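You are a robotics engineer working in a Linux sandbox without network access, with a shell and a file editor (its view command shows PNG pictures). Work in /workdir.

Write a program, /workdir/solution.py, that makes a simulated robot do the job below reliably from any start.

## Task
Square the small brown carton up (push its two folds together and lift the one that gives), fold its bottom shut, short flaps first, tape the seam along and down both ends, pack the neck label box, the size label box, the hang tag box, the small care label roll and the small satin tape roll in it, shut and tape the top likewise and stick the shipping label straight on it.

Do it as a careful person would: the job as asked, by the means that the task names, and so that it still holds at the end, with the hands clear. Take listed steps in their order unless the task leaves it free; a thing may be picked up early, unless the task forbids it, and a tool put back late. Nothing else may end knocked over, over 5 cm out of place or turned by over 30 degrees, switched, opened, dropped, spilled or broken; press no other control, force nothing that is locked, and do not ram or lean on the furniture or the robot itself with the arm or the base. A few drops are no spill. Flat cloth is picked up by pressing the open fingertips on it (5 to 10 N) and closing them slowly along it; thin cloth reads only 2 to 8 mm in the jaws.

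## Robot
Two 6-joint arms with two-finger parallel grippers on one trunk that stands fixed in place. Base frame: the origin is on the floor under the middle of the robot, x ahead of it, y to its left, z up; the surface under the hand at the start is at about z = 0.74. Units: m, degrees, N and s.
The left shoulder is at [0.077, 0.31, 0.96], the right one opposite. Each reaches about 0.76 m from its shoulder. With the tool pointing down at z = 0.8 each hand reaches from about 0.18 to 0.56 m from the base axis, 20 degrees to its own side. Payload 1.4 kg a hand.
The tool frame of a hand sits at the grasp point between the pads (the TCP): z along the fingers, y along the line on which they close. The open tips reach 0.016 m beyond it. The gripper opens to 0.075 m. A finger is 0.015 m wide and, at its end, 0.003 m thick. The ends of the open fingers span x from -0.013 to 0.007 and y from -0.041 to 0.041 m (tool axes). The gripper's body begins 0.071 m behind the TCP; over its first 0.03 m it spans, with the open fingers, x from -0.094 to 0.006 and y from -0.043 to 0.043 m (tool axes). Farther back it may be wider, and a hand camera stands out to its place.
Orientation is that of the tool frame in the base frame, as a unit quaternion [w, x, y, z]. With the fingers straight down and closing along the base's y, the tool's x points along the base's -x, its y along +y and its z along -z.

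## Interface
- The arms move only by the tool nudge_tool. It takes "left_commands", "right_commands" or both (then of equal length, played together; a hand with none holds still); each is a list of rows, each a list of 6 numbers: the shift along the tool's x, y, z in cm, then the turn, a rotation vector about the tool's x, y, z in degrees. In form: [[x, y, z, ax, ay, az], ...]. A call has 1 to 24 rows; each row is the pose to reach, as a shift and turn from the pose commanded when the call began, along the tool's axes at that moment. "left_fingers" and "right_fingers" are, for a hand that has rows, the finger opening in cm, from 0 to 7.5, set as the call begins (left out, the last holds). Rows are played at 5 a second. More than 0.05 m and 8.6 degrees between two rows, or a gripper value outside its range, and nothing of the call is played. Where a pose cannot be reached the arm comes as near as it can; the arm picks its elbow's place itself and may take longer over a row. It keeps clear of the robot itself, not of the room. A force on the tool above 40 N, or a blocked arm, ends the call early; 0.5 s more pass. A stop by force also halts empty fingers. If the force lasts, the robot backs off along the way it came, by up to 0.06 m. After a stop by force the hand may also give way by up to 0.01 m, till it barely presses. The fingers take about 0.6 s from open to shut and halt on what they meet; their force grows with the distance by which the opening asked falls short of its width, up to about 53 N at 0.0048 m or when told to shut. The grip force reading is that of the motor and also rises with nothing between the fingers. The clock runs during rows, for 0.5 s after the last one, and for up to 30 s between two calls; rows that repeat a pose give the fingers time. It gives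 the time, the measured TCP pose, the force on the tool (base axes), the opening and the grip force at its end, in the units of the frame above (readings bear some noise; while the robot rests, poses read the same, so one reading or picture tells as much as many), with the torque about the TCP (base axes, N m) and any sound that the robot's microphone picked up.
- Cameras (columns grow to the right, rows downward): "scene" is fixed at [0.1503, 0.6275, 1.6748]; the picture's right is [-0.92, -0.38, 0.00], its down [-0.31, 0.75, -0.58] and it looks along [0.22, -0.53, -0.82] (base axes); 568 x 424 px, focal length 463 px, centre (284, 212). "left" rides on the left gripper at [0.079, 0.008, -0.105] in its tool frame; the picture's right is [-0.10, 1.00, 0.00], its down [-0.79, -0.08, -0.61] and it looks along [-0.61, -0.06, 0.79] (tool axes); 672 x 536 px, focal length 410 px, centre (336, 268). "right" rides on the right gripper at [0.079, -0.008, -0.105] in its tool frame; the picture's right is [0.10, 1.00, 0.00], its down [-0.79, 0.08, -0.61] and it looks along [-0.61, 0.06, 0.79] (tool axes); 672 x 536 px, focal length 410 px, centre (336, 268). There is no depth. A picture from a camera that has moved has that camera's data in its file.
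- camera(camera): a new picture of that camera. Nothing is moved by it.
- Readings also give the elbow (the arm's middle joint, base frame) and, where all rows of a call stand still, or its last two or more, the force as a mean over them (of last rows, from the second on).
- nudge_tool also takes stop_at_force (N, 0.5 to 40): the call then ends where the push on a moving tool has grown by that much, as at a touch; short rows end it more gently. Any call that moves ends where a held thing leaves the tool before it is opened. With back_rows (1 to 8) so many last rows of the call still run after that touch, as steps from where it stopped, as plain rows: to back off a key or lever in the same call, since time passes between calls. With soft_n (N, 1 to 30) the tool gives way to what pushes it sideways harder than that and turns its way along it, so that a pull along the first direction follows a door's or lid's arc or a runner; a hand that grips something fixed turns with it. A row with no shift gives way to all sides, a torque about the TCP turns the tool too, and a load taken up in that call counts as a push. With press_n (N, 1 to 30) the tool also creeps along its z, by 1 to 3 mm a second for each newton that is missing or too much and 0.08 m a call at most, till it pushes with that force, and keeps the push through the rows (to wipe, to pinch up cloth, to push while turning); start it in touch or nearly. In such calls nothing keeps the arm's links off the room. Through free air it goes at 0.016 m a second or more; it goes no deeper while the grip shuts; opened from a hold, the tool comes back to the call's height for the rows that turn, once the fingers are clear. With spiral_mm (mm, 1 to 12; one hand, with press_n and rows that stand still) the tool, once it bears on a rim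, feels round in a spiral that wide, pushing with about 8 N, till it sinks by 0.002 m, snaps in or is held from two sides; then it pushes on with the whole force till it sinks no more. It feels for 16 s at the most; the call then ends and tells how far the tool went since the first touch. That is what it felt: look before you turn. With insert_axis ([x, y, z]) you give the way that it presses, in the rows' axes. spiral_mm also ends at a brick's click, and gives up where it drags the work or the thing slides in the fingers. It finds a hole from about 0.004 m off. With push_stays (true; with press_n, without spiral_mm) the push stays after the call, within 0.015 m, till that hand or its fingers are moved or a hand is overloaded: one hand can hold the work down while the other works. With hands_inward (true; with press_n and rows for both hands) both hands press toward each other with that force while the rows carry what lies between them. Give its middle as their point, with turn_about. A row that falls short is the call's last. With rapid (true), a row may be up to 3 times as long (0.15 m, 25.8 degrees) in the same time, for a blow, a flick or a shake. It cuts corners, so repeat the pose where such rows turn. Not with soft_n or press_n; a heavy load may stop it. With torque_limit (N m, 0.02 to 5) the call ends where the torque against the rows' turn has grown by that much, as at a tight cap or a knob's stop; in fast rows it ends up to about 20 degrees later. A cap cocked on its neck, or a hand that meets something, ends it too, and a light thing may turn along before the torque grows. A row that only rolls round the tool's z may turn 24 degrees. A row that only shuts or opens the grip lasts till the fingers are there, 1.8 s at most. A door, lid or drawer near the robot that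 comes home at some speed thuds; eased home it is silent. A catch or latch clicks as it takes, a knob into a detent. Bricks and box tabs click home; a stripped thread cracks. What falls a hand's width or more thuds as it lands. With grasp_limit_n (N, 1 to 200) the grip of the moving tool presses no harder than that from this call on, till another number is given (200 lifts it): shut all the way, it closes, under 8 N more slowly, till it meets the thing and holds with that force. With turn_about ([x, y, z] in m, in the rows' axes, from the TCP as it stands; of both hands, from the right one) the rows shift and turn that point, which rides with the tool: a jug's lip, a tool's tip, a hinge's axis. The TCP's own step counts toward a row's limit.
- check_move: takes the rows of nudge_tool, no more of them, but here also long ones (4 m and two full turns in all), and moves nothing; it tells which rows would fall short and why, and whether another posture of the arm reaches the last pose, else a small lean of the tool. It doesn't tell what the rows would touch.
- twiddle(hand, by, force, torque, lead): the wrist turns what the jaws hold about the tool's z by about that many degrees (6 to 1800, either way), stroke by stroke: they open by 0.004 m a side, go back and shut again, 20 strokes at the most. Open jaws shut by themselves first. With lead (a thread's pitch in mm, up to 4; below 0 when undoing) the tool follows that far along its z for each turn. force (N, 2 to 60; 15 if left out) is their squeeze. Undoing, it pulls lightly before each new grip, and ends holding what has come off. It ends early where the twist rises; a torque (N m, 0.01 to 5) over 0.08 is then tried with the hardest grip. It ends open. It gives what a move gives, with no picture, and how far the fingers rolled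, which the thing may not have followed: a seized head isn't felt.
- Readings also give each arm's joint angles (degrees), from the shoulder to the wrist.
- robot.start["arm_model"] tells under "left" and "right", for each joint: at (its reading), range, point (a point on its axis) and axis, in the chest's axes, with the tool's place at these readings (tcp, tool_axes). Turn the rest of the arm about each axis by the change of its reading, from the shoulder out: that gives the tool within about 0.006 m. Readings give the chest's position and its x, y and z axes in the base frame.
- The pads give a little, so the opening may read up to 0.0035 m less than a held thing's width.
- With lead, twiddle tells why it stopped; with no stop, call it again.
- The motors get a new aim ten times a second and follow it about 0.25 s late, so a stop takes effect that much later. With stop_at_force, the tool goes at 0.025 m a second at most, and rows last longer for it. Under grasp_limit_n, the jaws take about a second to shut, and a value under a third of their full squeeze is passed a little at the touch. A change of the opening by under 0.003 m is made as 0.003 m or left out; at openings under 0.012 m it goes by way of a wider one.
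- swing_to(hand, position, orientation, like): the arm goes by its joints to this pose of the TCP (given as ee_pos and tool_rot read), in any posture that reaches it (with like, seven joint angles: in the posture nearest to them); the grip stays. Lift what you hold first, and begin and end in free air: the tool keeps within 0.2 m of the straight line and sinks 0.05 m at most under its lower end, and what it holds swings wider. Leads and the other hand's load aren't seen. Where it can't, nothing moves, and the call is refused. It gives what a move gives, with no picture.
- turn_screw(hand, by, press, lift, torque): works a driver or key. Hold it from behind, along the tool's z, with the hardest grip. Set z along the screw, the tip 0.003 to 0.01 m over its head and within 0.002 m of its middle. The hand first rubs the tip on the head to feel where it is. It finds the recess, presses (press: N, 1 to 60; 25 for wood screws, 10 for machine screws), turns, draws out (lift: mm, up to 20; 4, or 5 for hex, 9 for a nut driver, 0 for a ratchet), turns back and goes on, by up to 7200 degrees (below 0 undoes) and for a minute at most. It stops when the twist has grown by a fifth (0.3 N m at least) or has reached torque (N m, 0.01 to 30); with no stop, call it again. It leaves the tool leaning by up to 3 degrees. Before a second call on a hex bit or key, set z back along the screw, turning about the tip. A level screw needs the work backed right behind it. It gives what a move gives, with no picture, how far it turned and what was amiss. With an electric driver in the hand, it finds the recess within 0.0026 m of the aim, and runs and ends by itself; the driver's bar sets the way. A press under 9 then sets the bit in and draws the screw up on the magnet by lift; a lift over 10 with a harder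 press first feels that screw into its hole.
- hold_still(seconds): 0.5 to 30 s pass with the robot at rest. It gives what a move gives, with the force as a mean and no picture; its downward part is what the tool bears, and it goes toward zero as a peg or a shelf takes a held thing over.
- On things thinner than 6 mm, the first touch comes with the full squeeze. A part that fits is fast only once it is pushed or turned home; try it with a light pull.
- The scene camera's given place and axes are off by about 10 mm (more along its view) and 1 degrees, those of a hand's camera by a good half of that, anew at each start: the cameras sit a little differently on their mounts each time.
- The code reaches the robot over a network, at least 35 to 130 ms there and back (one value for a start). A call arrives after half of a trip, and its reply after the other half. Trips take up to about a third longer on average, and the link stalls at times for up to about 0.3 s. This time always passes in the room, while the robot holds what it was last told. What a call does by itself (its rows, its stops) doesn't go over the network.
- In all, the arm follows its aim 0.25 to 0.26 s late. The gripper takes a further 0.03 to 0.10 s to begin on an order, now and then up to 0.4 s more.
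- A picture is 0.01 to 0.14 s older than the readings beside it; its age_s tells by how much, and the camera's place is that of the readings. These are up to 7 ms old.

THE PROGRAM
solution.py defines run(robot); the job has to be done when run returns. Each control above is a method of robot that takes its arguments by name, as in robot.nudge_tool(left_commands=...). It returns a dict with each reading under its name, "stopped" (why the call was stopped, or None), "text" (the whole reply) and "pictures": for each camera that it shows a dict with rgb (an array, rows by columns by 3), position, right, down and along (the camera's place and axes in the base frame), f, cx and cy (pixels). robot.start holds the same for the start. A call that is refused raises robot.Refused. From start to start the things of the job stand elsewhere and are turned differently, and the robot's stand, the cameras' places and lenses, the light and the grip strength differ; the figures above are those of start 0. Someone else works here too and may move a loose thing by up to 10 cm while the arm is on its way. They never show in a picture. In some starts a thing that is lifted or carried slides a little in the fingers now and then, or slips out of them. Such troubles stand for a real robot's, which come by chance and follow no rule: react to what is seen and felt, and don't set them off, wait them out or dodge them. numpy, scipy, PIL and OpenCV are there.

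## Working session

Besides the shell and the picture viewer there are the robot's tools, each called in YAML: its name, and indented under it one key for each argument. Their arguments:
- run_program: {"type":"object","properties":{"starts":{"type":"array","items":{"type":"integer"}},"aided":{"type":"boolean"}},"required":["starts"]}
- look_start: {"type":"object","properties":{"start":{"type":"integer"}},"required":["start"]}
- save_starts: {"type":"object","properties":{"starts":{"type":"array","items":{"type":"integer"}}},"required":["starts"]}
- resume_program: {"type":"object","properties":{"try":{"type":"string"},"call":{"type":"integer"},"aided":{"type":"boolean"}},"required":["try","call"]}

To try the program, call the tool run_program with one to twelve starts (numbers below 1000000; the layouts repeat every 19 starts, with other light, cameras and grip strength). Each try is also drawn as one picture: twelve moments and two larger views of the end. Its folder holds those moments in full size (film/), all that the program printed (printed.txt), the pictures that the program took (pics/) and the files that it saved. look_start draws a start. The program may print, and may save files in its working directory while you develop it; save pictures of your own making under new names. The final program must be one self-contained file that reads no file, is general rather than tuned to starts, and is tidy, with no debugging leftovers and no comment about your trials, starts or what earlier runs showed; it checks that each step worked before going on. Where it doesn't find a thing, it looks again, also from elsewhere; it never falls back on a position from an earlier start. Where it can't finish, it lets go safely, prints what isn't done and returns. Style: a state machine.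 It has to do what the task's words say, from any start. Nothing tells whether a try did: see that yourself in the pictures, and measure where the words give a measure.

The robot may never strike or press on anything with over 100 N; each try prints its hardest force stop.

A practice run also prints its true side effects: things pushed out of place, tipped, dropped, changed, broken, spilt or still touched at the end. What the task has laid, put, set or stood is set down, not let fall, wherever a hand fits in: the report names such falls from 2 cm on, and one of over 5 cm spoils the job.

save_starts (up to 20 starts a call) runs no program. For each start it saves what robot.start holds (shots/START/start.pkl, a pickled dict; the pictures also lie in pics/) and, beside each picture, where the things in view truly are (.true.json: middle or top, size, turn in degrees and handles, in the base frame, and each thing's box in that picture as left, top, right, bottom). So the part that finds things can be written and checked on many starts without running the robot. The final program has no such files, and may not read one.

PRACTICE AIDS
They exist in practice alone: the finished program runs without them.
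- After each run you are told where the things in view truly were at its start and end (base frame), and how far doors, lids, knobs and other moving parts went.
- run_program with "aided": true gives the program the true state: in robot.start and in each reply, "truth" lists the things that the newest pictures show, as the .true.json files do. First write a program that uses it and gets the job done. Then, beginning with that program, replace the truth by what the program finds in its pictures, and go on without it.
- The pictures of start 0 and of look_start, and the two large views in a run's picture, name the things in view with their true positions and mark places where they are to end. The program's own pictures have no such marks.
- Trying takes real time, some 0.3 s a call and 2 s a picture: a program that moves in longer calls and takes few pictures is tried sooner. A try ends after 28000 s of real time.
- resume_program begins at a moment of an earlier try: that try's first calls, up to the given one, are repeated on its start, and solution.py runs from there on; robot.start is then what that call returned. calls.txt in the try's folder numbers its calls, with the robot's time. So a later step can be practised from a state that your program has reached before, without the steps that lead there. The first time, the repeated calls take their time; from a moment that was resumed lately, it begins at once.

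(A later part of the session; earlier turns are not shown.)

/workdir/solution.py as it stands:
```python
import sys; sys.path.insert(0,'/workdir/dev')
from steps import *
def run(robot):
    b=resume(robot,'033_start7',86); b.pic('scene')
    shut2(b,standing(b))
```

```bash
cd /workdir; cat dev/plan.py dev/geo.py dev/dry.py
```

```text
from ctl import *
import time
def chain(side, Q):
    """Tool frames and link points for many joint vectors at once."""
    s = 1 if side == 'left' else -1
    q = rad(np.atleast_2d(Q)); zero = 0*q[:,0]
    r = np.stack([np.cos(q[:,0]), -s*np.sin(q[:,0]), zero], 1); n = np.stack([-r[:,1], r[:,0], zero], 1)
    d = lambda a: r*np.sin(a)[:,None] + EZ*np.cos(a)[:,None]
    a = q[:,1:4].sum(1); S = V(0.06, s*0.3, 0.96) + L0*r; E = S + L1*d(q[:,1]); F = E + L2*d(q[:,1]+q[:,2]-rad(BEND))
    u, w = d(a), d(a+math.pi/2); W = F + L3*u
    b = (s*(q[:,4]-math.pi/2))[:,None]; z = u*np.cos(b) + n*np.sin(b)
    c = (-s*q[:,5])[:,None]; x = w*np.cos(c) + np.cross(z, w)*np.sin(c)
    return np.stack([x, np.cross(z, x), z], 2), W + LA*z + LB*x, S, E, F, W, w, n
def hand_balls(w):
    g = w*500; B = []
    for s in (1, -1):
        B += [(x, s*(g+y), z, r) for x,y,z,r in ((1.5,1.5,13,4.5),(0,2.5,5,6),(-1,3.5,-5,7),(-13,3.5,-5,7),(-3,6,-20,9),(-24,6,-20,9),(-6,10,-36,12),(-36,10,-36,12),(-8,14,-53,14),(-36,14,-53,14),(-62,14,-55,14),(-84,14,-58,13))]
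    B += [(x, y, -77, 15) for x in (-83,-58,-32,-7) for y in (-32,-11,11,32)]
    B += [(-44, 0, z, 31) for z in (-112,-135,-158,-180)] + [(83,0,-122,21)] + [(x,0,-125,11) for x in (0,20,40,60)]
    return np.array(B, float)/1000
def balls(arm, Q, w, held=None):
    R, p, S, E, F, W, wv, n = chain(arm.h, np.atleast_2d(Q)+arm.off)
    H = hand_balls(w) if held is None else np.vstack([hand_balls(w), held])
    X = [np.einsum('nij,kj->nki', R, H[:,:3]) + p[:,None]]
    links = [(W-wv*t, .032) for t in (.045, .075)] + [(F-wv*.06+n*t, .036) for t in (-.015, .015)]
    links += [(E+(F-wv*.06-E)*t, .036) for t in np.linspace(0,.85,6)] + [(S+(E-S)*t, .042) for t in (.45,.65,.85)]
    X = np.concatenate(X+[np.stack([c for c,_ in links], 1)], 1)
    return X@arm.B[:3,:3].T + arm.B[:3,3], np.r_[H[:,3], [r for _,r in links]]
ROOM={'table':(pose(np.eye(3),V(.6,0,.69)),V(.5,.9,.05)),'platform':(pose(np.eye(3),V(0,0,.87)),V(.15,.45,.02))}
def box_gaps(X, r, boxes):
    """Gap between each posture's balls and each box: (postures, boxes)."""
    out = []
    for T, half in boxes:
        d = np.abs((X-T[:3,3])@T[:3,:3]) - half
        out.append((np.sqrt((np.maximum(d,0)**2).sum(2)) + np.minimum(d.max(2),0) - r).min(1))
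    return np.stack(out, 1)
def ball_gap(X, r, Y, ry):
    d2 = (X**2).sum(-1)[...,None] + (Y**2).sum(-1)[...,None,:] - 2*X@np.swapaxes(Y,-1,-2)
    return (np.sqrt(np.maximum(d2,0)) - r[:,None] - ry).min((-1,-2))
REACH = V(.45,.45,.35,.25,.22,.1)*math.pi/180
def dense(qs, step=.012):
    out = [qs[0]]
    for a,b in zip(qs, qs[1:]):
        n = math.ceil(np.linalg.norm((b-a)*REACH)/step + 1e-9); out += [a+(b-a)*(i+1)/n for i in range(n)]
    return np.array(out)
def plan(arm, q0, q1, w, boxes, other=None, held=None, keep=.025, rng=np.random.default_rng(1), patience=1500):
    def gaps(Q):
        X, r = balls(arm, Q, w, held); g = box_gaps(X, r, boxes)
        return (g if other is None else np.c_[g, ball_gap(X, r, *other)]), X
    ends, XE = gaps(np.array([q0, q1]))
    def free(a, b):
        g, X = gaps(dense([a, b]))
        far = np.linalg.norm(X[:,None]-XE[None], axis=3).max(2)
        return np.all(g >= np.minimum(keep, (ends[None] - .003 + .2*far[:,:,None]).min(1)))
    if free(q0, q1): return [q0, q1]
    lo = np.maximum(LO+3, np.minimum(q0,q1)-V(35,45,45,50,45,60)); hi = np.minimum(HI-3, np.maximum(q0,q1)+V(35,45,45,50,45,60)); lo[2] = max(lo[2], BEND+14)
    trees = [([q0],[-1]), ([q1],[-1])]
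    def grow(tree, q, limit):
        i = int(np.argmin(np.linalg.norm((np.array(tree[0])-q)*REACH, axis=1)))
        while True:
            d = q-tree[0][i]; L = np.linalg.norm(d*REACH); new = q if L < .06 else tree[0][i] + d*.06/L
            if not free(tree[0][i], new): return False
            tree[0].append(new); tree[1].append(i); i = len(tree[0])-1; limit -= 1
            if L < .06 or limit == 0: return True
    for k in range(patience):
        A, B = trees[k%2], trees[1-k%2]
        if grow(A, rng.uniform(lo, hi), 2) and grow(B, A[0][-1], -1): break
    else: return None
    def back(tree):
        i, out = len(tree[0])-1, []
        while i >= 0: out.append(tree[0][i]); i = tree[1][i]
        return out
    way = back(trees[0])[::-1] + back(trees[1])[1:]
    for k in range(40):
        if len(way) < 3: break
        i, j = sorted(rng.uniform(0, len(way)-1, 2))
        if int(i) == int(j): continue
        a, b = (way[int(t)] + (way[int(t)+1]-way[int(t)])*(t%1) for t in (i, j))
        if free(a, b): way = way[:int(i)+1] + [a, b] + way[int(j)+1:]
    return way
def paced(side, way, speed=1.):
    """Joint rows along the way, evenly spaced at a step that a row allows."""
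    Q = dense(way, .004); R, p = chain(side, Q)[:2]
    turn = deg(np.arccos(np.clip((np.einsum('nij,nij->n', R[1:], R[:-1])-1)/2, -1, 1)))
    t = np.r_[0, np.cumsum(np.maximum(np.maximum(np.linalg.norm(np.diff(p,axis=0),axis=1)/.042, turn/7.6), np.abs(np.diff(Q,axis=0)).max(1)/9)+1e-9)]/speed
    n = math.ceil(t[-1]+.6); ts = np.minimum(np.arange(1, n+1)/(n-.6), 1)*t[-1]
    return list(np.column_stack([np.interp(ts, t, Q[:,j]) for j in range(6)]))
def travel(b, boxes, left=None, right=None, lf=None, rf=None, speed=1., **kw):
    t0=time.process_time()
    boxes = list({**ROOM, **boxes}.values()); G = {h:b.arm[h].ik(T) for h,T in (('left',left),('right',right)) if T is not None}
    for h in G:
        if G[h] is None or b.arm[h].margin(b.arm[h].fk(G[h]))<-1: raise RuntimeError(f'{h} unreachable {G[h]}')
    W = {h:max(b.w[h], f or 0) for h,f in (('left',lf),('right',rf))}; held = {h:getattr(b.arm[h],'held',None) for h in SIDES}
    for order in (list(G), list(G)[::-1]):
        now = {h:b.arm[h].aim for h in SIDES}; rows = {}
        for h in order:
            o = SIDES[h=='left']; Y, ry = balls(b.arm[o], now[o], W[o], held[o])
            way = plan(b.arm[h], now[h], G[h], W[h], boxes, (Y[0], ry), held[h])
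            if way is None: break
            rows[h] = paced(h, way, speed); now[h] = G[h]
        else: break
    else: raise RuntimeError('no way')
    if len(order) == 2:
        h, o = order; pad = lambda Q, n: Q + [Q[-1]]*(n-len(Q))
        for delay in range(0, len(rows[h])+3, 2):
            A, B = rows[h], [b.arm[o].aim]*delay + rows[o]; n = max(len(A), len(B)); A, B = pad(A, n), pad(B, n)
            g = ball_gap(*balls(b.arm[h], A, W[h], held[h]), *balls(b.arm[o], B, W[o], held[o]))
            if g.min() >= min(.04, g[0]-.003, g[-1]-.003): break
        rows = {h:A, o:B}
    if time.process_time()-t0>1: print('plan took',round(time.process_time()-t0,1))
    return b.joints(rows, lf, rf, **kw)
def solve(arm, R, p):
    """Joint angles and the room to the nearest joint limit for many tool poses at once."""
    s = 1 if arm.h == 'left' else -1; I = inv(arm.B)
    R = I[:3,:3]@R; p = p@I[:3,:3].T + I[:3,3]; x, z = R[...,0], R[...,2]
    W = p - LA*z - LB*x - V(0.06, s*0.3, 0.96)
    x, z = np.broadcast_to(x, W.shape), np.broadcast_to(z, W.shape)
    yaw = np.arctan2(W[...,1], W[...,0]); c, sn = np.cos(yaw), np.sin(yaw)
    b = np.arcsin(np.clip(z[...,1]*c - z[...,0]*sn, -1, 1)); a = np.arctan2(z[...,0]*c + z[...,1]*sn, z[...,2]) % (2*math.pi)
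    fr = np.hypot(W[...,0], W[...,1]) - L0 - L3*np.sin(a); fz = W[...,2] - L3*np.cos(a)
    e = np.arccos(np.clip((fr*fr + fz*fz - L1*L1 - L2*L2)/(2*L1*L2), -1, 1))
    q2 = np.arctan2(fr, fz) - np.arctan2(L2*np.sin(e), L1 + L2*np.cos(e))
    w = np.stack([c*np.cos(a), sn*np.cos(a), -np.sin(a)], -1)
    q6 = -s*np.arctan2((x*np.cross(z, w)).sum(-1), (x*w).sum(-1))
    q = deg(np.stack([-s*yaw, q2, e + rad(BEND), a - q2 - e - rad(BEND), math.pi/2 + s*b, q6], -1)) - arm.off
    return q, np.minimum(np.minimum(q-LO, HI-q).min(-1), deg(e)-12)
def turns(axis, angles): return Rot.from_rotvec(np.outer(rad(np.atleast_1d(angles)), unit(axis))).as_matrix()
def leans(z0, most, step=12, spin=20):
    """Tool orientations whose z lies within an angle of z0."""
    F = frame(z0, V(-1,.01,.02)); out = []
    for t in np.arange(0, most+.1, step):
        for u in np.arange(0, 360, 360/max(1, round(360*math.sin(rad(t))/step))):
            out.append(F@rot(V(math.cos(rad(u)), math.sin(rad(u)), 0), t)@turns(EZ, np.arange(0, 360, spin)))
    return np.concatenate(out)
def rate(arm, Rs, tips, boxes, w=0, least=6):
    """For tool orientations held along the tip points: joint angles, joint room, gap to the boxes."""
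    p = np.array(tips)[None] - (Rs@V(.001,0,.017))[:,None]
    q, m = solve(arm, Rs[:,None], p); m = m.min(1); ok = m > least; q, m = q[ok], m[ok]; g = np.full(len(q), .05)
    for k in range(len(tips)):
        X, r = balls(arm, q[:,k], w); far = np.r_[[False]*2, [True]*10, [False]*2, [True]*(len(r)-14)]
        g = np.minimum(g, box_gaps(X[:,far], r[far], list(ROOM.values())+list(boxes[k].values())).min(1))
    return Rs[ok], q, m, g
def pair(b, Rs, tips, boxes, w=0, cost=None, top=60):
    C = {}
    for h in SIDES:
        R, q, m, g = rate(b.arm[h], Rs, tips[h], boxes, w); sc = np.minimum(m, 25)/25 + np.minimum(g, .012)/.006 - (cost(h, R) if cost else 0)
        i = np.argsort(-sc)[:top]; C[h] = R[i], q[i], sc[i], m[i], g[i]
    G = np.full((len(C['left'][0]), len(C['right'][0])), .04)
    for k in range(len(boxes)):
        X, r = balls(b.arm['left'], C['left'][1][:,k], w); Y, ry = balls(b.arm['right'], C['right'][1][:,k], w)
        G = np.minimum(G, [ball_gap(x, r, Y, ry) for x in X])
    i, j = np.unravel_index(np.argmax(C['left'][2][:,None] + C['right'][2] + G/.015), G.shape)
    print('pair', [(C[h][0][k][:,2].round(2), C[h][0][k][:,0].round(2), round(C[h][3][k]), round(C[h][4][k]*1000)) for h,k in zip(SIDES,(i,j))], round(G[i,j]*1000))
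    return {'left':C['left'][0][i], 'right':C['right'][0][j]}
from ctl import *
import cv2
L,W,TH=.22,.15,.0035
FL=('front','right','back','left')
def carton_boxes(K,th=90,flaps={}):
    """K: tube centre, axes a,b,c. flaps: {'fb':deg inward}"""
    e=V(math.cos(rad(th)),0,math.sin(rad(th))); c0=-EX*L/2-e*W/2; cs=[c0,c0+EX*L,c0+EX*L+e*W,c0+e*W]; out={}
    for i,n in enumerate('frbl'):
        p,q=cs[i],cs[(i+1)%4]; d=unit(q-p); o=np.cross(EY,d); ln=np.linalg.norm(q-p); h=.0505 if i%2==0 else .0465; m=(p+q)/2+o*TH/2
        out[n+'w']=(K@pose(np.column_stack([d,EY,np.cross(d,EY)]),m),V(ln/2,h,TH/2))
        for s,k in ((1,'t'),(-1,'b')):
            f=rad(flaps.get(n+k,0)); y=EY*s*math.cos(f)-o*math.sin(f)
            out[n+k]=(K@pose(np.column_stack([d,y,np.cross(d,y)]),m+EY*s*h+y*.03825),V(ln/2-.00275,.03825,TH/2))
    return out
def truth_carton(tr,K=None):
    fl={k.split()[1][0]+k.split()[2][0]:t['now'] for k,t in tr.items() if 'flap' in k}
    return fl
def edges(pts,pairs,n=6): return np.array([pts[i]+(pts[j]-pts[i])*t for i,j in pairs for t in np.linspace(0,1,n)])
def boxpts(lo,hi,n=6):
    c=np.array([[x,y,z] for x in (lo[0],hi[0]) for y in (lo[1],hi[1]) for z in (lo[2],hi[2])],float)
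    return edges(c,[(i,j) for i in range(8) for j in range(i) if bin(i^j).count('1')==1],n)
def hand_pts(w):
    g=w*500; out={}
    f=[];t=[]
    for s in (1,-1):
        for z,x0,th in [(z,np.interp(z,[-65,-52,-45,17],[-96,-96,-60,-3]),np.interp(z,[-65,-50,-20,17],[28,28,12,3])) for z in (17,11,5,-2,-10,-18,-26,-35,-45,-52,-58,-65)]:
            for x in np.linspace(x0,6,2+int((6-x0)/12)):
                for y in (g,g+th): (t if z>0 else f).append((x,s*y,z))
    out['tip']=np.array(t); out['finger']=np.array(f)
    out['body']=boxpts((-96,-45,-88),(6,45,-65),8)
    out['barrel']=np.array([(-44+29*math.cos(a),29*math.sin(a),z) for a in np.arange(0,6.28,.52) for z in range(-200,-85,16)])
    out['cam']=np.vstack([boxpts((69,-15,-137),(98,15,-108),4),[(x,0,-125) for x in range(-15,70,10)]])
    return {k:v/1000 for k,v in out.items()}
def arm_pts(a,q,w):
    T=a.fk(q); out={k:v@T[:3,:3].T+T[:3,3] for k,v in hand_pts(w).items()}
    _,ax,pts=fk_all(a.h,q+a.off); B=a.B
    def cyl(p,q_,r):
        F=frame(q_-p,V(.31,.57,.13)); X=np.array([p+(q_-p)*t+r*(F[:,0]*math.cos(u)+F[:,1]*math.sin(u)) for t in np.linspace(0,1,2+int(np.linalg.norm(q_-p)/.02)) for u in np.arange(0,6.28,.63)])
        return X@B[:3,:3].T+B[:3,3]
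    wv=ax[4]*(-1 if a.h=='left' else 1)
    out['j5']=cyl(pts[4]-wv*.04,pts[4]-wv*.105,.03); out['j4']=cyl(pts[3]-wv*.06-ax[3]*.04,pts[3]-wv*.06+ax[3]*.04,.033)
    out['fore']=cyl(pts[2],pts[3],.035); out['upper']=cyl(pts[1],pts[2],.04)
    return out
def sdist(X,box):
    T,h=box; d=np.abs((X-T[:3,3])@T[:3,:3])-h
    return np.linalg.norm(np.maximum(d,0),axis=1)+np.minimum(d.max(1),0)
ROOM={'table':(pose(np.eye(3),V(.6,0,.69)),V(.5,.8,.05)),'platform':(pose(np.eye(3),V(0,0,.87)),V(.15,.45,.02))}
def clear(a,q,w,boxes,lim=.012,skip=('tip',)):
    out=[]
    for k,X in arm_pts(a,q,w).items():
        if k in skip: continue
        for n,bx in {**ROOM,**boxes}.items():
            if k=='upper' and n=='platform': continue
            d=sdist(X,bx).min()
            if d<lim: out.append((round(d*1000),k,n))
    return sorted(out)
def arms_gap(A,qa,wa,B,qb,wb):
    from scipy.spatial import cKDTree
    X=np.vstack(list(arm_pts(A,qa,wa).values())); Y=np.vstack(list(arm_pts(B,qb,wb).values()))
    return cKDTree(X).query(Y)[0].min()
def draw(arms,boxes,c=(.42,0,.9),s=700,size=420):
    out=[]
    for r,u in ((-EY,EX),(-EY,EZ),(EX,EZ)):
        im=np.full((size,size,3),255,'u1'); px=lambda X:np.c_[size/2+(X-c)@r*s,size/2-(X-c)@u*s].astype(int)
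        for n,(T,h) in {**ROOM,**boxes}.items():
            P=px(boxpts(-h,h,2)@T[:3,:3].T+T[:3,3])
            for i in range(0,len(P),2): cv2.line(im,tuple(P[i]),tuple(P[i+1]),(40,100,160) if n not in ROOM else (180,180,180),1)
        for (a,q,w) in arms:
            for k,X in arm_pts(a,q,w).items():
                for p in px(X): cv2.circle(im,tuple(p),1,(200,60,0) if a.h=='left' else (0,0,200),-1)
        out.append(im)
    return np.hstack(out)
"""python3 dev/dry.py [RUN CALL] : runs solution.py on an ideal fake robot (truth frozen)."""
import sys,os,runpy; sys.path.insert(0,'/workdir/dev')
from base0 import *
import json,glob
class Fake:
    class Refused(Exception): pass
    def __init__(s,run=None,call=None):
        s.t=0; s.w={h:.075 for h in SIDES}; s.truth=[]
        if run:
            st=pickle.load(open(f'/workdir/runs/{run}/st/{call}.pkl','rb')); s.T={h:st[h][0] for h in SIDES}; s.truth=list(st['truth'].values()); s.w=dict(st['meas'][4])
        else:
            st=pickle.load(open('/workdir/shots/7/start.pkl','rb')); s.T={h:pose(q2R(st[h+'_tool_rot']),st[h+'_ee_pos']) for h in SIDES}
            for f in glob.glob('/workdir/shots/7/pics/*.true.json'):
                d=json.load(open(f)); s.truth+=d if isinstance(d,list) else d.get('things',d)
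        s.start=s.reply()
    def reply(s):
        r=dict(time_s=round(s.t,1),stopped=None,text='',truth=s.truth)
        for h in SIDES:
            r.update({h+'_ee_pos':s.T[h][:3,3],h+'_tool_rot':R2q(s.T[h][:3,:3]),h+'_joint angles':np.insert(ik(h,s.T[h]),2,0),h+'_wrist_force':[0,0,0],h+'_moment':[0,0,0],h+'_grip_width':s.w[h],h+'_grasp_force':0})
        return r
    def nudge_tool(s,**k):
        for h in SIDES:
            if h+'_commands' in k:
                x=k[h+'_commands'][-1]; s.T[h]=s.T[h]@pose(Rot.from_rotvec(rad(x[3:])).as_matrix(),np.array(x[:3])/100); n=len(k[h+'_commands'])
            if h+'_fingers' in k: s.w[h]=k[h+'_fingers']/100
        s.t+=n*.2+.6; return s.reply()
    def swing_to(s,hand,position,orientation): s.T[hand]=pose(q2R(orientation),position); s.t+=1; return s.reply()
    def hold_still(s,seconds): s.t+=seconds; return s.reply()
    def camera(s,camera): return dict(truth=s.truth,pictures={camera:dict(rgb=np.zeros((536,672,3),'u1'),right=EX,down=EY,along=EZ,position=EZ,f=410)})
os.makedirs('/workdir/tmp/dry',exist_ok=True); os.chdir('/workdir/tmp/dry')
if '-q' in sys.argv: sys.argv.remove('-q'); sys.stdout=open(os.devnull,'w')
R=Fake(*sys.argv[1:3]); runpy.run_path('/workdir/solution.py')['run'](R); print('dry ok, t=',R.t,file=sys.stderr)
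```

```bash
cd /workdir; cat dev/steps.py
```

```text
from ctl import *
TZ=.74
def at(C): return lambda a,b,z:(C@V(a,b,z,1))[:3]
def flat(b):
    c=b.truth['c']; return pose(rot(EZ,c['yaw']),c['centre'][:2]+[TZ])
def grasp_rot(b,h,p,yaw,rounds=False,lift=.05):
    best=None
    for y in (range(-90,91,15) if rounds else (yaw,yaw+180)):
        for pitch in range(-20,46,5):
            for skew in (0,-10,10,-20,20,-30,30):
                R=rot(EZ,y)@rot(EX,skew)@down(0,pitch)
                m=min(b.arm[h].margin(pose(R,p+V(0,0,z))) for z in (0,lift))
                c=abs(pitch)+3*abs(skew)-2*min(m,15)+.05*abs((y+180)%360-180)
                if m>4 and (best is None or c<best[0]): best=(c,R)
    return None if best is None else best[1]
def move_good(b,h,name,to,yaw):
    t=b.truth[name]; rnd='roll' in name; p=V(*t['centre']); p[2]=TZ+.024
    R=grasp_rot(b,h,p,t['yaw'],rnd); T=pose(R,p); k='lf' if h=='left' else 'rf'
    b.jgo(**{h:shift(T,V(0,0,.05)-R[:,2]*.02),k:.075}); b.go(**{h:[shift(T,-R[:,2]*.03),T]},step=.02)
    b.play(**{h:[T]*5,k:0.},grasp_limit_n=15); b.show(name,[h])
    D=pose(rot(EZ,yaw-t['yaw']) if not rnd else np.eye(3),V(0,0,0))@pose(R,V(0,0,0)); D[:3,3]=to[0],to[1],p[2]+.002
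    b.go(**{h:shift(T,V(0,0,.05))}); b.jgo(**{h:shift(D,V(0,0,.05))}); b.go(**{h:D},step=.02)
    b.play(**{h:[D]*2,k:.075},grasp_limit_n=200); b.go(**{h:shift(D,V(0,0,.06))})
def drag(b,C,D,f=7):
    def hands(C,z):
        P=at(C); y=deg(math.atan2(C[1,0],C[0,0]))+90
        return tip(down(y,15,-10),P(-.02,0,z+.001)),tip(down(y,15,10),P(.17,0,z+.003))
    L,R=hands(C,.06); b.jgo(left=L,right=R,lf=0,rf=0)
    L,R=hands(C,.007); b.go(left=L,right=R,step=.02); b.play(left=[L]*3,right=[R]*3,lp=-EZ*f,rp=-EZ*f); b.show('press')
    W=[hands(X,.007) for X in line(C,D,.015,3)]
    b.play(left=[w[0] for w in W],right=[w[1] for w in W]); b.show('dragged')
    L,R=hands(D,.06); b.play(left=[b.goal('left')]*2,right=[b.goal('right')]*2,lp=EZ*0,rp=EZ*0); b.go(left=L,right=R)
def square(b):
    C=flat(b); P=at(C); yaw=b.truth['c']['yaw']+90; A=C[:3,0]
    RL=down(yaw,0,-13); RR=down(yaw,0,-8)
    b.jgo(left=tip(RL,P(-.125,0,.04)),right=tip(RR,P(.28,0,.04)),lf=0,rf=0)
    b.go(left=tip(RL,P(-.125,0,.001)),right=tip(RR,P(.275,0,.001)),step=.012)
    b.go(left=tip(RL,P(-.116,0,.001)),right=tip(RR,P(.267,0,.001)),step=.004,lp=A*3,rp=-A*3)
    b.play(left=[b.goal('left')]*8,right=[b.goal('right')]*8,lp=A*25+V(0,0,-1),rp=-A*25); b.carton('sq',())
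    def arc(t):
        lean=np.interp(t,[7,30,70,130],[-8,0,12,30]); low=np.interp(t,[2,7,30,70],[.008,.006,.010,.016])
        return tip(down(yaw,0,lean),P(.11+.15*math.cos(rad(t))+np.interp(t,[7,30,70,130],[.006,.005,.004,.012]),0,.0035+.15*math.sin(rad(t))-low))
    def fence(t): return tip(down(yaw,0,-np.interp(t,[20,60,100],[13,30,52])),P(-.115,0,.001))
    t0=2
    for th,f in ((8,25),(14,20),(25,8),(50,2),(100,1)):
        ts=np.arange(th,t0,-(1.5 if th<15 else 3.))[::-1]
        b.play(right=[arc(t) for t in ts],left=[fence(t) for t in ts],rp=-A*f,lp=A*f+V(0,0,-1)); b.show(f'th{th}'); t0=th
        b.carton(cams=())
def fork(C,t,d=.04,out=0.,pitch=0):
    yaw=deg(math.atan2(C[1,0],C[0,0]))+90; h=rad(t/2); k=d/2/math.tan(h)-.0035/math.sin(h)-out
    return tip(down(yaw,0,90-t/2)@rot(EY,pitch),at(C)(.11+.15*math.cos(rad(t))-k*math.cos(h),0,.0035+.15*math.sin(rad(t))-k*math.sin(h)))
def clamp(h,p,inward,beta,tau=25,cam=1):
    """open fingertips about p on a wall; tool leans by tau from inward toward the direction pitched beta from straight down"""
    s=1 if h=='left' else -1
    fwd=unit(np.cross(EZ,inward)*s); dn=np.cross(fwd,inward)*-s
    dn=dn if dn[2]<0 else -dn
    u=dn*math.cos(rad(beta))+fwd*math.sin(rad(beta))
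    R=frame(inward*math.cos(rad(tau))+u*math.sin(rad(tau)),u*cam)
    return pose(R,p-R@V(.006 if cam<0 else -.003,0,.017))
def best(b,h,options):
    """options: lists of poses; returns the list with the largest joint margin"""
    return max(options,key=lambda Ts:min(b.arm[h].margin(T) for T in Ts))
def stand_path(b,h,C,th,x1,y1,g,sp,t0=35):
    P=at(C); yaw=deg(math.atan2(C[1,0],C[0,0]))+90
    c,s=math.cos(rad(th)),math.sin(rad(th)); a=.15*c; hz=.0053+.15*s; DEEP=.03
    p0=P(a,-.127+DEEP,hz)
    R=lambda t,y=yaw:rot(EZ,y)@rot(EY,t)@rot(EZ,g)@frame(EX,EY*sp)
    Ts=[tip(R(t0),p0+V(-.06,0,.04)),tip(R(t0),p0+V(-.035,-.01,0)),tip(R(t0),p0),tip(R(t0),p0+V(0,0,.045))]
    for t,z in ((42,.24),(60,.275),(80,.265),(93,.245),(93,.222)):
        u=np.interp(t,[35,80],[0,1]); Ts.append(tip(R(t,yaw*(1-u)),V(p0[0]+(x1-p0[0])*u,p0[1]+(y1-p0[1])*u,TZ+z)))
    Ts.append(shift(Ts[-1],-Ts[-1][:3,2]*.05+V(0,0,.005)))
    return Ts
def stand(b,h='right',x1=.425,y1=-.05):
    Ts=best(b,h,[stand_path(b,h,flat(b),b.truth['c left wall']['now'],x1,y1,g,sp) for g in (20,30,40,50) for sp in (1,-1)])
    print([round(b.arm[h].margin(T)) for T in Ts],Ts[-1][:3,:3].round(2)); k=h[0]+'f'
    b.jgo(**{h:Ts[0],k:.06}); b.go(**{h:Ts[1:3]}); b.carton('before',())
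    b.play(**{h:line(Ts[2],Ts[3],n=4)+[Ts[3]]*2,k:0.}); b.show('pinched',[h]); b.carton('pinched',())
    b.go(**{h:Ts[4:-2]},step=.02,turn=5); b.carton('up',('left',)); b.show('up',[h])
    b.go(**{h:Ts[-2]},step=.01); b.carton('down',()); b.show('down',[h])
    b.play(**{h:[Ts[-2]]*3,k:.04}); b.go(**{h:Ts[-1]}); b.carton('free',('left','scene'))
from geo import carton_boxes, clear, arms_gap, draw
def upK(x,y,psi): return pose(rot(EZ,psi)@np.column_stack([-EY,-EZ,EX]),V(x,y,TZ+.127))
def standing(b):
    c=b.truth['c']; th=next(b.truth[k]['now'] for k in ('c left wall','c right wall') if k in b.seen); psi=c['yaw']+90
    p=V(*c['centre'])+rot(EZ,psi)@V(.00175+.075*math.sin(rad(th)),-.075*math.cos(rad(th)),0)
    return p[0],p[1],psi,th
def pinch_pose(h,x,y,psi,th,pitch,depth=.028,along=0.):
    T,half=carton_boxes(upK(x,y,psi),th)[h[0]+'b']; yaw=psi+th-90
    return tip(down(yaw,pitch),T[:3,3]+EZ*(half[1]-depth)+rot(EZ,yaw)@V(along,0,0))
def pinches(s,pitch=35): return {h:pinch_pose(h,*s,pitch) for h in SIDES}
def shear(b,states,pitch=35):
    W=[]
    for s0,s1 in zip(states,states[1:]):
        s0,s1=np.array(s0),np.array(s1); d=np.abs(s1-s0); n=int(max(1,d[0]/.02,d[1]/.02,d[2]/5,abs((s1-s0)[2:].sum())/5))+1
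        W+=[pinches(s0+(s1-s0)*(i+1)/n,pitch) for i in range(n)]
    b.play(left=[w['left'] for w in W],right=[w['right'] for w in W])
def grab(b,s):
    P=pinches(s); b.go(**P,step=.015); b.play(left=[P['left']]*4,right=[P['right']]*4,lf=0,rf=0)
def loose(b,w=.04): b.play(left=[b.goal('left')]*3,right=[b.goal('right')]*3,lf=w,rf=w)
from plan import travel, balls, box_gaps, ball_gap, ROOM
def things(b):
    out={}
    for k,t in b.truth.items():
        if 'size' in t and 'centre' in t and k!='c':
            out[k]=(pose(rot(EZ,t['yaw']),t['centre']),V(*t['size'])/2)
    out['feeder']=(pose(rot(EZ,2),V(.7,-.318,.777)),V(.07,.06,.038))
    out['board']=(pose(np.eye(3),V(.76,0,.9)),V(.1,.25,.16))
    return out
def lump(s,top=.254): return {'carton':(pose(rot(EZ,s[2]),V(s[0],s[1],TZ+top/2)),V(.075*math.sin(rad(s[3]))+.004,.114+.075*abs(math.cos(rad(s[3]))),top/2))}
def short_tip(h,s,phi,lean=18,d=.055,c=-.04,off=.004):
    sg=1 if h=='left' else -1; f=rad(phi); Rz=rot(EZ,s[2])
    p=V(s[0],s[1],TZ+.127+.0465)+Rz@V(c,sg*(.11175-d*math.sin(f)+off*math.cos(f)),d*math.cos(f)+off*math.sin(f))
    return tip(down(s[2],0,-sg*lean),p)
def shorts(b,s,a0,a1,step=7,**k):
    A=np.linspace(a0,a1,2+int(abs(a1-a0)/step))[1:]
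    b.play(**{h:[short_tip(h,s,a,**k) for a in A] for h in SIDES})
def flaps(b,tag=''):
    print(f'#{b.calls} {tag} t={b.t}',b.truth['c']['centre'],b.truth['c']['yaw'],b.truth['c']['tilt'],' '.join(f"{k.split()[1][0]+k.split()[2][0]}={b.truth[k]['now']:.1f}" for k in sorted(b.seen) if 'now' in b.truth[k]))
from plan import solve, turns, leans, rate, pair
def long_tip(s,side,phi,a=0.,d=.055,off=.004):
    f=rad(phi)
    return V(s[0],s[1],TZ+.127+.0505)+rot(EZ,s[2])@V(side*(.07675-d*math.sin(f)+off*math.cos(f)),-a,d*math.cos(f)+off*math.sin(f))
def longs(b,s,top=95,sf=85):
    side={'left':1,'right':-1}; aa={'left':-.002,'right':.002}
    A=[-18,0,30,60,90]
    R=pair(b,leans(-EZ,60),{h:[long_tip(s,side[h],a,aa[h]) for a in A] for h in SIDES},[carton_boxes(upK(*s[:3]),s[3],{'lb':sf,'rb':sf,'fb':max(a,0)+5,'bb':max(a,0)+5}) for a in A],cost=lambda h,R:1+R[:,2,2])
    P=lambda a:{h:tip(R[h],long_tip(s,side[h],a,aa[h])) for h in SIDES}
    travel(b,{**things(b),**carton_boxes(upK(*s[:3]),s[3],{'lb':sf,'rb':sf})},**P(-18),lf=0,rf=0); flaps(b,'beside')
    def sweep(a0,a1,step=7):
        W=[P(a) for a in np.linspace(a0,a1,2+int(abs(a1-a0)/step))[1:]]; b.play(**{h:[w[h] for w in W] for h in SIDES})
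    return sweep
STRADDLE=[(.045,.045,40,0),(.045,.015,40,0),(.045,-.013,40,6),(.015,-.013,38,24),(-.015,-.013,31,45),(-.036,-.013,19,72),(-.044,-.017,9,92)]
def straddle(s,c,z,p,lam=15,sp=1,a=.06,w=.075,z0=TZ+.127+.0505):
    Rz=rot(EZ,s[2]); R0=Rz@rot(EY,-p); R=R0@rot(EX,-lam)@frame(-EZ,-EY*sp)
    return tip(R,V(s[0],s[1],z0)+Rz@V(c,a,z)+R0@EX*(w/2+.0015))
def flap_tip(s,name,phi,along=0.,d=.06,off=.004,z0=TZ+.127):
    """point on the outside of a flap and its inward normal; name in l r f b"""
    o={'l':EY,'r':-EY,'f':-EX,'b':EX}[name]; f=rad(phi); Rz=rot(EZ,s[2]); short=name in 'lr'
    hinge=o*(.11175 if short else .07675)+EZ*(.0465 if short else .0505)+(EX if short else -EY)*along
    u=-o*math.sin(f)+EZ*math.cos(f); n=-o*math.cos(f)-EZ*math.sin(f)
    return V(s[0],s[1],z0)+Rz@(hinge+u*d-n*off),Rz@n
def folder(b,s,names,angles,others,alongs=(0,0),d=.06,torque=.2,z0=TZ+.127,most=55):
    N=dict(zip(SIDES,names)); AL=dict(zip(SIDES,alongs)); K=upK(*s[:3]); K[2,3]=z0
    bx=lambda a:carton_boxes(K,90,{**others,**{n+'b':max(a,others.get(n+'b',0))+4 for n in names}})
    R=pair(b,leans(-EZ,most,11,15),{h:[flap_tip(s,N[h],a,AL[h],d,z0=z0)[0] for a in angles] for h in SIDES},[bx(a) for a in angles],cost=lambda h,R:2*(1+R[:,2,2]))
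    P=lambda a:{h:tip(R[h],flap_tip(s,N[h],a,AL[h],d,z0=z0)[0]) for h in SIDES}
    travel(b,{**things(b),**bx(0)},**P(angles[0]),lf=0,rf=0); flaps(b,'beside')
    def sweep(a0,a1,step=6,torque=torque,rest=0):
        A=np.linspace(a0,a1,2+int(abs(a1-a0)/step))[1:]; W=[P(a) for a in A]
        F={h:[flap_tip(s,N[h],a)[1]*torque/d*np.clip((a-rest)/15,0,1) for a in A] for h in SIDES}
        b.play(**{h:[w[h] for w in W] for h in SIDES},lp=F['left'],rp=F['right'])
    return sweep
def force(b,h):
    a=b.arm[h]; qc=ik(h,a.cmd); e=qc-b.q[h]; e=e-a.band(b.q[h])*a.dir
    J=jac(h,b.q[h]+a.off); v=b.T[h][:3,2]*.017; Jt=J[:3]+np.cross(J[3:].T,v).T
    w=1/(KP*a.band(b.q[h])); return np.linalg.lstsq(Jt.T*w[:,None],rad(e)*KP*w,rcond=None)[0]
def lag(b,hands=SIDES): print('   ',[(force(b,h).round(1),((b.T[h]-b.goal(h))[:3,3]*1000).round()) for h in hands])
def pick(b,h,Rs,tips,boxes,others=None,w=0,cost=None,wo=0):
    R,q,m,g=rate(b.arm[h],Rs,tips,boxes,w); G=np.full(len(q),.04); o=SIDES[h=='left']
    for k,T in enumerate(others or []):
        if T is None: continue
        Y,ry=balls(b.arm[o],b.arm[o].ik(T),wo); G=np.minimum(G,ball_gap(*balls(b.arm[h],q[:,k],w),Y[0],ry))
    i=np.argmax(np.minimum(m,25)/25+np.minimum(g,.012)/.006+G/.015-(cost(R) if cost else 0))
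    print('pick',h,R[i][:,2].round(2),R[i][:,0].round(2),round(m[i]),round(g[i]*1000),round(G[i]*1000)); return R[i]
def local(s,X,Y,Z,z0=TZ+.127): return V(s[0],s[1],z0)+rot(EZ,s[2])@V(X,Y,Z)
def bridge(s,up,X=-.022,lean=37,z0=TZ+.127):
    l=rad(lean); return tip(rot(EZ,s[2])@rot(EY,-np.interp(up,[0,.05],[2,10]))@frame(V(0,math.sin(l),-math.cos(l)),EY),local(s,X,.058,.0465+up,z0))
def shut(b,s,z0=TZ+.127,e='b'):
    K=upK(*s[:3]); K[2,3]=z0; bx=lambda sf,bk,fr:carton_boxes(K,90,{'lb':sf,'rb':sf,'bb':bk,'fb':fr})
    D=lambda a:np.interp(a,[0,45,92],[.068,.056,.054]); away=lambda n:lambda R:4*np.abs(R[:,:,2]@flap_tip(s,n,0)[1]-.6)+(1+R[:,2,2])
    A=[-20,0,25,50,92]; H=ramp(s,'l',103,31,6,-.017,z0=z0); H1=shift(ramp(s,'l',103,31,14,-.025,z0=z0),EZ*.06); b.go(right=H,step=.01,rp=-EZ*3.5); flaps(b,'bridge'); lag(b)
    RL=pick(b,'left',leans(-EZ,66,11,15),[flap_tip(s,'b',a,0,D(a),z0=z0)[0] for a in A],[bx(95,max(a,0)+4,0) for a in A],[H,H,H,H,None],cost=away('b'))
    PL=lambda a:tip(RL,flap_tip(s,'b',a,0,D(a),z0=z0)[0])
    print('bridge margin',b.arm['right'].margin(H),b.arm['right'].margin(H1),clear(b.arm['right'],b.arm['right'].ik(H),0,bx(95,45,0)))
    travel(b,{**things(b),**bx(65,0,0)},left=PL(-20),lf=0); flaps(b,'beside')
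    def sweep(h,P,n,a0,a1,hold,share):
        A=np.linspace(a0,a1,2+int(abs(a1-a0)/6))[1:]; o=SIDES[h=='left']
        F=[flap_tip(s,n,a)[1]*np.interp(a,[0,18],[0,.3])/D(a) for a in A]
        b.play(**{h:[P(a) for a in A],h[0]+'p':F,o:[b.goal(o)],o[0]+'p':[-EZ*hold-f*V(1,1,0)*share for f in F]}); flaps(b,f'{n}{a1}'); lag(b)
    for a0,a1 in ((-20,15),(15,32),(32,48)): sweep('left',PL,'b',a0,a1,3.5,.3)
    b.pic('scene'); W=np.linspace(48,62,4)[1:]; b.play(right=line(H,H1,n=3),left=[PL(a) for a in W],rp=[EZ*0],lp=flap_tip(s,'b',62)[1]*5); flaps(b,'up'); lag(b)
    if b.truth['c back bottom flap']['now']<25 and b.calls>1 and not os.environ.get('DRY'): return
    A=[-20,0,30,60,92]; RR=pick(b,'right',leans(-EZ,66,11,15),[flap_tip(s,'f',a,0,D(a),z0=z0)[0] for a in A],[bx(92,92,max(a,0)+4) for a in A],[PL(93)]*5,cost=away('f'))
    PR=lambda a:tip(RR,flap_tip(s,'f',a,0,D(a),z0=z0)[0])
    travel(b,{**things(b),**bx(85,60,0)},right=PR(-20)); flaps(b,'round')
    sweep('left',PL,'b',62,93,0,0)
    for a0,a1 in ((-20,30),(30,60),(60,93)): sweep('right',PR,'f',a0,a1,8,.5)
    b.wait(7); flaps(b,'held'); b.pic('scene')
    A=np.linspace(93,30,7)[1:]; b.play(left=[PL(a) for a in A],right=[PR(a) for a in A],lp=[EZ*0],rp=[EZ*0]); flaps(b,'free')
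def ramp(s,n,a,lean=30,pitch=None,X=None,e=.021,z0=TZ+.127):
    sg=1 if n=='l' else -1; l=rad(lean)
    R=rot(EZ,s[2])@rot(EY,-pitch)@frame(V(0,sg*math.sin(l),-math.cos(l)),EY*sg); a0=43+lean
    p=flap_tip(s,n,min(a,a0),X,.0765,.002,z0)[0]-R@(V(-.003,0,.017)+e*V(-.677,0,-.736))
    if a>a0: p=p+flap_tip(s,n,a,X,.0765-e,.002,z0)[0]-flap_tip(s,n,a0,X,.0765-e,.002,z0)[0]
    return pose(R,p)
def ramp_force(s,n,a,tq=.22):
    g=np.interp(a,[0,60,90],[14,20,0]); n0=flap_tip(s,n,0)[1]
    return (n0*math.sin(rad(g))-EZ*math.cos(rad(g)))*np.interp(a,[0,20,45,110],[2.5,5,3.5,3.5])*tq/.22
def shortflaps(b,s,z0=TZ+.127,top=112):
    K=upK(*s[:3]); K[2,3]=z0; bx=lambda l,r:carton_boxes(K,90,{'lb':l,'rb':r}); arm=b.arm['right']
    for n in 'rl':
        if n=='r': P=lambda a:ramp(s,n,a,26,np.interp(a,[0,100],[24,12]),.01,z0=z0); end=top
        else: P=lambda a:ramp(s,n,a,np.interp(a,[60,92],[30,37]),np.interp(a,[0,80],[18,3]),np.interp(a,[0,1],[-.02,-.02]),z0=z0); end=98
        B=bx(0,0 if n=='r' else 62)
        print([(round(arm.margin(P(a))),clear(arm,arm.ik(P(a)),0,bx(*((0,a) if n=='r' else (a,90))),.004)) for a in (0,40,70,end)])
        travel(b,{**things(b),**B},right=shift(P(0),EZ*.018),rf=0); flaps(b,'above'); b.go(right=P(0),step=.009,rp=-EZ*2); flaps(b,'on'); lag(b,['right'])
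        for a0,a1 in ((0,18),(18,40),(40,70),(70,end)):
            W=np.linspace(a0,a1,2+int((a1-a0)/7))[1:]
            b.play(right=[P(a) for a in W],rp=[ramp_force(s,n,a)*(1.7 if n=='l' and a>75 else 1) for a in W]); flaps(b,f'{n}{a1}'); lag(b,['right'])
        if n=='r':
            b.wait(3); b.play(right=[P(a) for a in (100,88,76,64,52,40)],rp=[EZ*0]); flaps(b,'free'); s=standing(b)

def ramp2(s,n,a,lean,pitch,along,e=.021,z0=TZ+.127):
    o={'l':EY,'r':-EY,'f':-EX,'b':EX}[n]; fw=EX if n in 'lr' else -EY; l=rad(lean)
    R=rot(np.cross(-EZ,fw),pitch)@frame(o*math.sin(l)-EZ*math.cos(l),o); side=-np.sign(R[2,1])*min(1,pitch/10)
    d=V(-.677,.13*side,-.736); c=V(-.003,.003*side,.017)+e*d; w=R@d; a0=90-deg(math.atan2(w[2],-w@o)); R=rot(EZ,s[2])@R
    p=flap_tip(s,n,min(a,a0),along,.0765,.002,z0)[0]-R@c
    if a>a0: k=.0765-e*math.hypot(w[2],w@o); p=p+flap_tip(s,n,a,along,k,.002,z0)[0]-flap_tip(s,n,a0,along,k,.002,z0)[0]
    return pose(R,p)
def long_force(s,n,a):
    g=np.interp(a,[0,50,90],[18,22,0]); n0=flap_tip(s,n,0)[1]
    return (n0*math.sin(rad(g))-EZ*math.cos(rad(g)))*np.interp(a,[0,14,40,70,93],[4,8.5,5.5,5.5,7])
def shut2(b,s,z0=TZ+.127,AL=-.085):
    K=upK(*s[:3]); K[2,3]=z0; bx=lambda sf,bk,fr:carton_boxes(K,90,{'lb':sf,'rb':sf,'bb':bk,'fb':fr}); arm=b.arm['left']
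    H=ramp(s,'l',101,31,6,-.017,z0=z0); H1=shift(ramp(s,'l',103,31,20,-.04,z0=z0),EZ*.09+rot(EZ,s[2])@V(0,-.03,0)); b.go(right=H,step=.01,rp=-EZ*3.5); flaps(b,'bridge')
    for n in 'bf':
        P=lambda a:ramp2(s,n,a,17,np.interp(a,[0,60],[40,40]),AL if n=='b' else -.04,z0=z0)
        B=lambda a:bx(95,a,0) if n=='b' else bx(88,55,a)
        print([(round(arm.margin(P(a))),clear(arm,arm.ik(P(a)),0,B(a),.005),round(1000*arms_gap(arm,arm.ik(P(a)),0,b.arm['right'],b.arm['right'].aim,0))) for a in (-5,25,48,70,92)])
        a0=round(b.truth[f"c {'back' if n=='b' else 'front'} bottom flap"]['now'])
        travel(b,{**things(b),**B(a0)},left=shift(P(a0),EZ*.018),lf=0); b.go(left=P(a0),step=.009,lp=-EZ*3); flaps(b,'on'); lag(b)
        for a0,a1 in ((a0,15),(15,30),(30,46),(46,62),(62,93)):
            W=np.linspace(a0,a1,2+int((a1-a0)/7))[1:]; extra=dict(right=line(H,H1,n=3),rp=[EZ*0]) if (n,a0)==('b',46) else {}
            b.play(left=[P(a) for a in W],lp=[long_force(s,n,a) for a in W],**extra); flaps(b,f'{n}{a1}'); lag(b)
            if a1==46 and b.truth[f"c {'back' if n=='b' else 'front'} bottom flap"]['now']<20 and not os.environ.get('DRY'): return
        if n=='b': travel(b,{**things(b),**B(90)},right=pose(down(-10,30),V(.42,-.33,.98)))
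        b.wait(4); b.play(left=[P(a) for a in (82,70,58,46,36)],lp=[EZ*0]); flaps(b,'free'); s=standing(b); K=upK(*s[:3]); K[2,3]=z0
```

resume_program:
  try: "033_start7"
  call: 86
  aided: true

```text
start 7: the program ran to its end; ended at 193 s after 18 calls; force stops 0; side effects: ship carton front bottom is still touched; picture: runs/035_start7/film.png
truly, at the start (base frame, m): small brown carton middle [0.335, -0.004, 0.742], turned -87.0 degrees; neck label box middle [0.322, 0.181, 0.757], turned -19.0 degrees; small brown carton inside top [0.29, -0.006, 0.818], turned -87.0 degrees; size label box middle [0.365, 0.431, 0.755], turned -167.0 degrees; hang tag box middle [0.584, 0.002, 0.758], turned -90.0 degrees; small care label roll middle [0.416, 0.265, 0.756], turned -94.0 degrees; small satin tape roll middle [0.654, 0.303, 0.756], turned -13.0 degrees; shipping label middle [0.667, -0.318, 0.815], turned -88.0 degrees; small brown carton front bottom flap middle [0.246, -0.008, 0.742], turned to 0.0 degrees (shut 90.0, open 0.0); small brown carton left bottom flap middle [0.248, 0.027, 0.748], turned to 0.0 degrees (shut 90.0, open 0.0); small brown carton left wall middle [0.333, 0.032, 0.748], turned to 2.0 degrees (shut 90.0, open 0.0); small brown carton back bottom flap middle [0.254, -0.158, 0.751], turned to 0.0 degrees (shut 90.0, open 0.0); small brown carton back wall middle [0.343, -0.153, 0.751], turned to 178.0 degrees (shut 90.0, open 0.0); small brown carton left top flap middle [0.418, 0.036, 0.748], turned to 0.0 degrees (shut 90.0, open 0.0); small brown carton front top flap middle [0.423, 0.001, 0.742], turned to 0.0 degrees (shut 90.0, open 0.0); small brown carton back top flap middle [0.431, -0.148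, 0.751], turned to 0.0 degrees (shut 90.0, open 0.0)
truly, at the end (base frame, m): small brown carton middle [0.379, -0.065, 0.866], turned -44.0 degrees; neck label box middle [0.27, 0.418, 0.757], turned -10.0 degrees; size label box middle [0.365, 0.431, 0.755], turned -167.0 degrees; hang tag box middle [0.54, 0.329, 0.758], turned -28.0 degrees; small care label roll middle [0.457, 0.421, 0.756], turned -94.0 degrees; small satin tape roll middle [0.654, 0.303, 0.756], turned -13.0 degrees; shipping label middle [0.667, -0.318, 0.815], turned -88.0 degrees; small brown carton front bottom flap middle [0.386, -0.058, 0.954], turned to 14.6 degrees (shut 90.0, open 0.0); small brown carton left bottom flap middle [0.38, 0.039, 0.916], turned to 85.2 degrees (shut 90.0, open 0.0); small brown carton back bottom flap middle [0.469, 0.023, 0.943], turned to 47.0 degrees (shut 90.0, open 0.0); small brown carton right bottom flap middle [0.487, -0.061, 0.914], turned to 88.1 degrees (shut 90.0, open 0.0); small brown carton left wall middle [0.353, 0.067, 0.866], turned to 88.4 degrees (shut 90.0, open 0.0); small brown carton back wall middle [0.488, 0.043, 0.866], turned to 91.6 degrees (shut 90.0, open 0.0); small brown carton right wall middle [0.514, -0.089, 0.866], turned to 88.4 degrees (shut 90.0, open 0.0); small brown carton front top flap middle [0.377, -0.067, 0.778], turned to -2.9 degrees (shut 90.0, open 0.0); red tape gun middle [0.435, -0.449, 0.769], turned 11.0 degrees
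truly, parts that move: small brown carton front bottom flap turns from 90 (shut) to 0 (open) degrees: 0 at the start, -2.6 to 14.6 on the way, 14.6 at the end; small brown carton left bottom flap turns from 90 (shut) to 0 (open) degrees: 0 at the start, 0 to 108.3 on the way, 85.2 at the end; small brown carton left wall turns from 90 (shut) to 0 (open) degrees: 2 at the start, 2 to 88.4 on the way, 88.4 at the end; small brown carton back bottom flap turns from 90 (shut) to 0 (open) degrees: 0 at the start, -7.9 to 88.3 on the way, 47 at the end; small brown carton back wall turns from 90 (shut) to 0 (open) degrees: 178 at the start, 91.6 to 178 on the way, 91.6 at the end; small brown carton left top flap turns from 90 (shut) to 0 (open) degrees: 0 at the start, -1.2 to 0 on the way, -1.2 at the end; small brown carton front top flap turns from 90 (shut) to 0 (open) degrees: 0 at the start, -2.9 to 2 on the way, -2.9 at the end; small brown carton back top flap turns from 90 (shut) to 0 (open) degrees: 0 at the start, -0.2 to 0.3 on the way, -0.2 at the end
.2 lw=88.4 rb=94.2 rw=88.4
    [(array([ 1.5, -0.6, -3.4]), array([-2.,  2., -2.])), (array([ 1.8, -0.8, -2.7]), array([-9.,  1., -1.]))]
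#91 b15 t=165.9 [0.353, -0.064, 0.866] -46.0 90 bb=14.8 bw=91.7 fb=0.1 ft=0.7 lb=107.3 lt=-1.2 lw=88.3 rb=94.8 rw=88.3
    [(array([ 0.8, -1.8, -8.3]), array([-5., -1., -3.])), (array([ 1.8, -0.8, -2.5]), array([-9.,  1., -2.]))]
#92 b30 t=167.1 [0.352, -0.065, 0.866] -46.0 90 bb=24.9 bw=91.7 fb=0.1 ft=1.6 lb=108.1 lt=-1.2 lw=88.3 rb=95.2 rw=88.3
    [(array([-0.2, -2.1, -6.4]), array([-1.,  2., -0.])), (array([ 1.8, -0.8, -2.1]), array([-9.,  0., -3.]))]
#93 b46 t=168.3 [0.352, -0.065, 0.866] -46.0 90 bb=44.5 bw=91.7 fb=0.1 ft=1.6 lb=108.3 lt=-1.2 lw=88.3 rb=95.4 rw=88.3
    [(array([ 0.3, -1.5, -5.7]), array([-3.,  1., -2.])), (array([ 1.8, -0.8, -2.1]), array([-9.,  0., -3.]))]
#94 b62 t=169.7 [0.352, -0.066, 0.866] -46.0 90 bb=60.7 bt=0.3 bw=92.6 fb=-2.6 lb=86.4 lt=-1.2 lw=87.4 rb=88.9 rw=87.4
    [(array([-1.4, -0.1, -3.5]), array([-2., -2., -2.])), (array([-0.8, -0.8,  1. ]), array([-0., -2., -1.]))]
#95 b93 t=171.3 [0.351, -0.074, 0.866] -46.0 90 bb=86.9 bt=-0.2 bw=92.6 fb=-2.0 lb=89.4 lt=-1.2 lw=87.4 rb=89.6
    [(array([-3.1,  0.8, -5.3]), array([ 5., -1.,  3.])), (array([-0.4, -0.5,  0.8]), array([-2., -2., -1.]))]
#98 free t=181.0 [0.35, -0.076, 0.866] -45.0 90 bb=49.6 bt=-0.2 bw=92.6 fb=-1.4 lb=84.8 lt=-1.2 lw=87.4 rb=88.7
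[(24, [(1, 'finger', 'fb')], 211), (30, [(2, 'finger', 'fb')], 235), (33, [(4, 'finger', 'fb')], 252), (35, [(-1, 'finger', 'bb'), (4, 'finger', 'fb')], 268), (36, [(-1, 'finger', 'bb'), (0, 'body', 'bb')], 279)]
#101 on t=188.8 [0.352, -0.079, 0.866] -44.0 90 bb=49.5 bw=92.6 fb=-1.5 ft=2.0 lb=84.8 lw=87.4 rb=88.7 rw=87.4
    [(array([ 0.6, -0. , -2.8]), array([-4., -0.,  1.])), (array([-1.1,  0.3,  2.4]), array([-1., -1., -5.]))]
#102 f15 t=190.0 [0.357, -0.075, 0.866] -44.0 90 bb=48.1 bw=92.0 fb=10.0 ft=-2.2 lb=85.1 lw=88.0 rb=88.4 rw=88.0
    [(array([ 2. ,  1.5, -7. ]), array([-2.,  1., -0.])), (array([-1.1,  0.3,  2.4]), array([-1., -1., -5.]))]
#103 f30 t=191.2 [0.366, -0.071, 0.866] -44.0 90 bb=47.1 bw=91.7 fb=14.1 ft=-2.9 lb=85.2 lw=88.3 rb=88.1 rw=88.3
    [(array([ 1.7,  2.4, -6.3]), array([-2., -3.,  5.])), (array([-1.1,  0.3,  2.4]), array([-1., -1., -5.]))]
#104 f46 t=192.5 [0.379, -0.065, 0.866] -44.0 90 bb=47.0 bw=91.6 fb=14.6 ft=-2.9 lb=85.2 lw=88.4 rb=88.1 rw=88.4
    [(array([ 2.1,  1.7, -7.2]), array([-1., -8., 18.])), (array([-1.1,  0.3,  2.4]), array([-1., -1., -5.]))]
```

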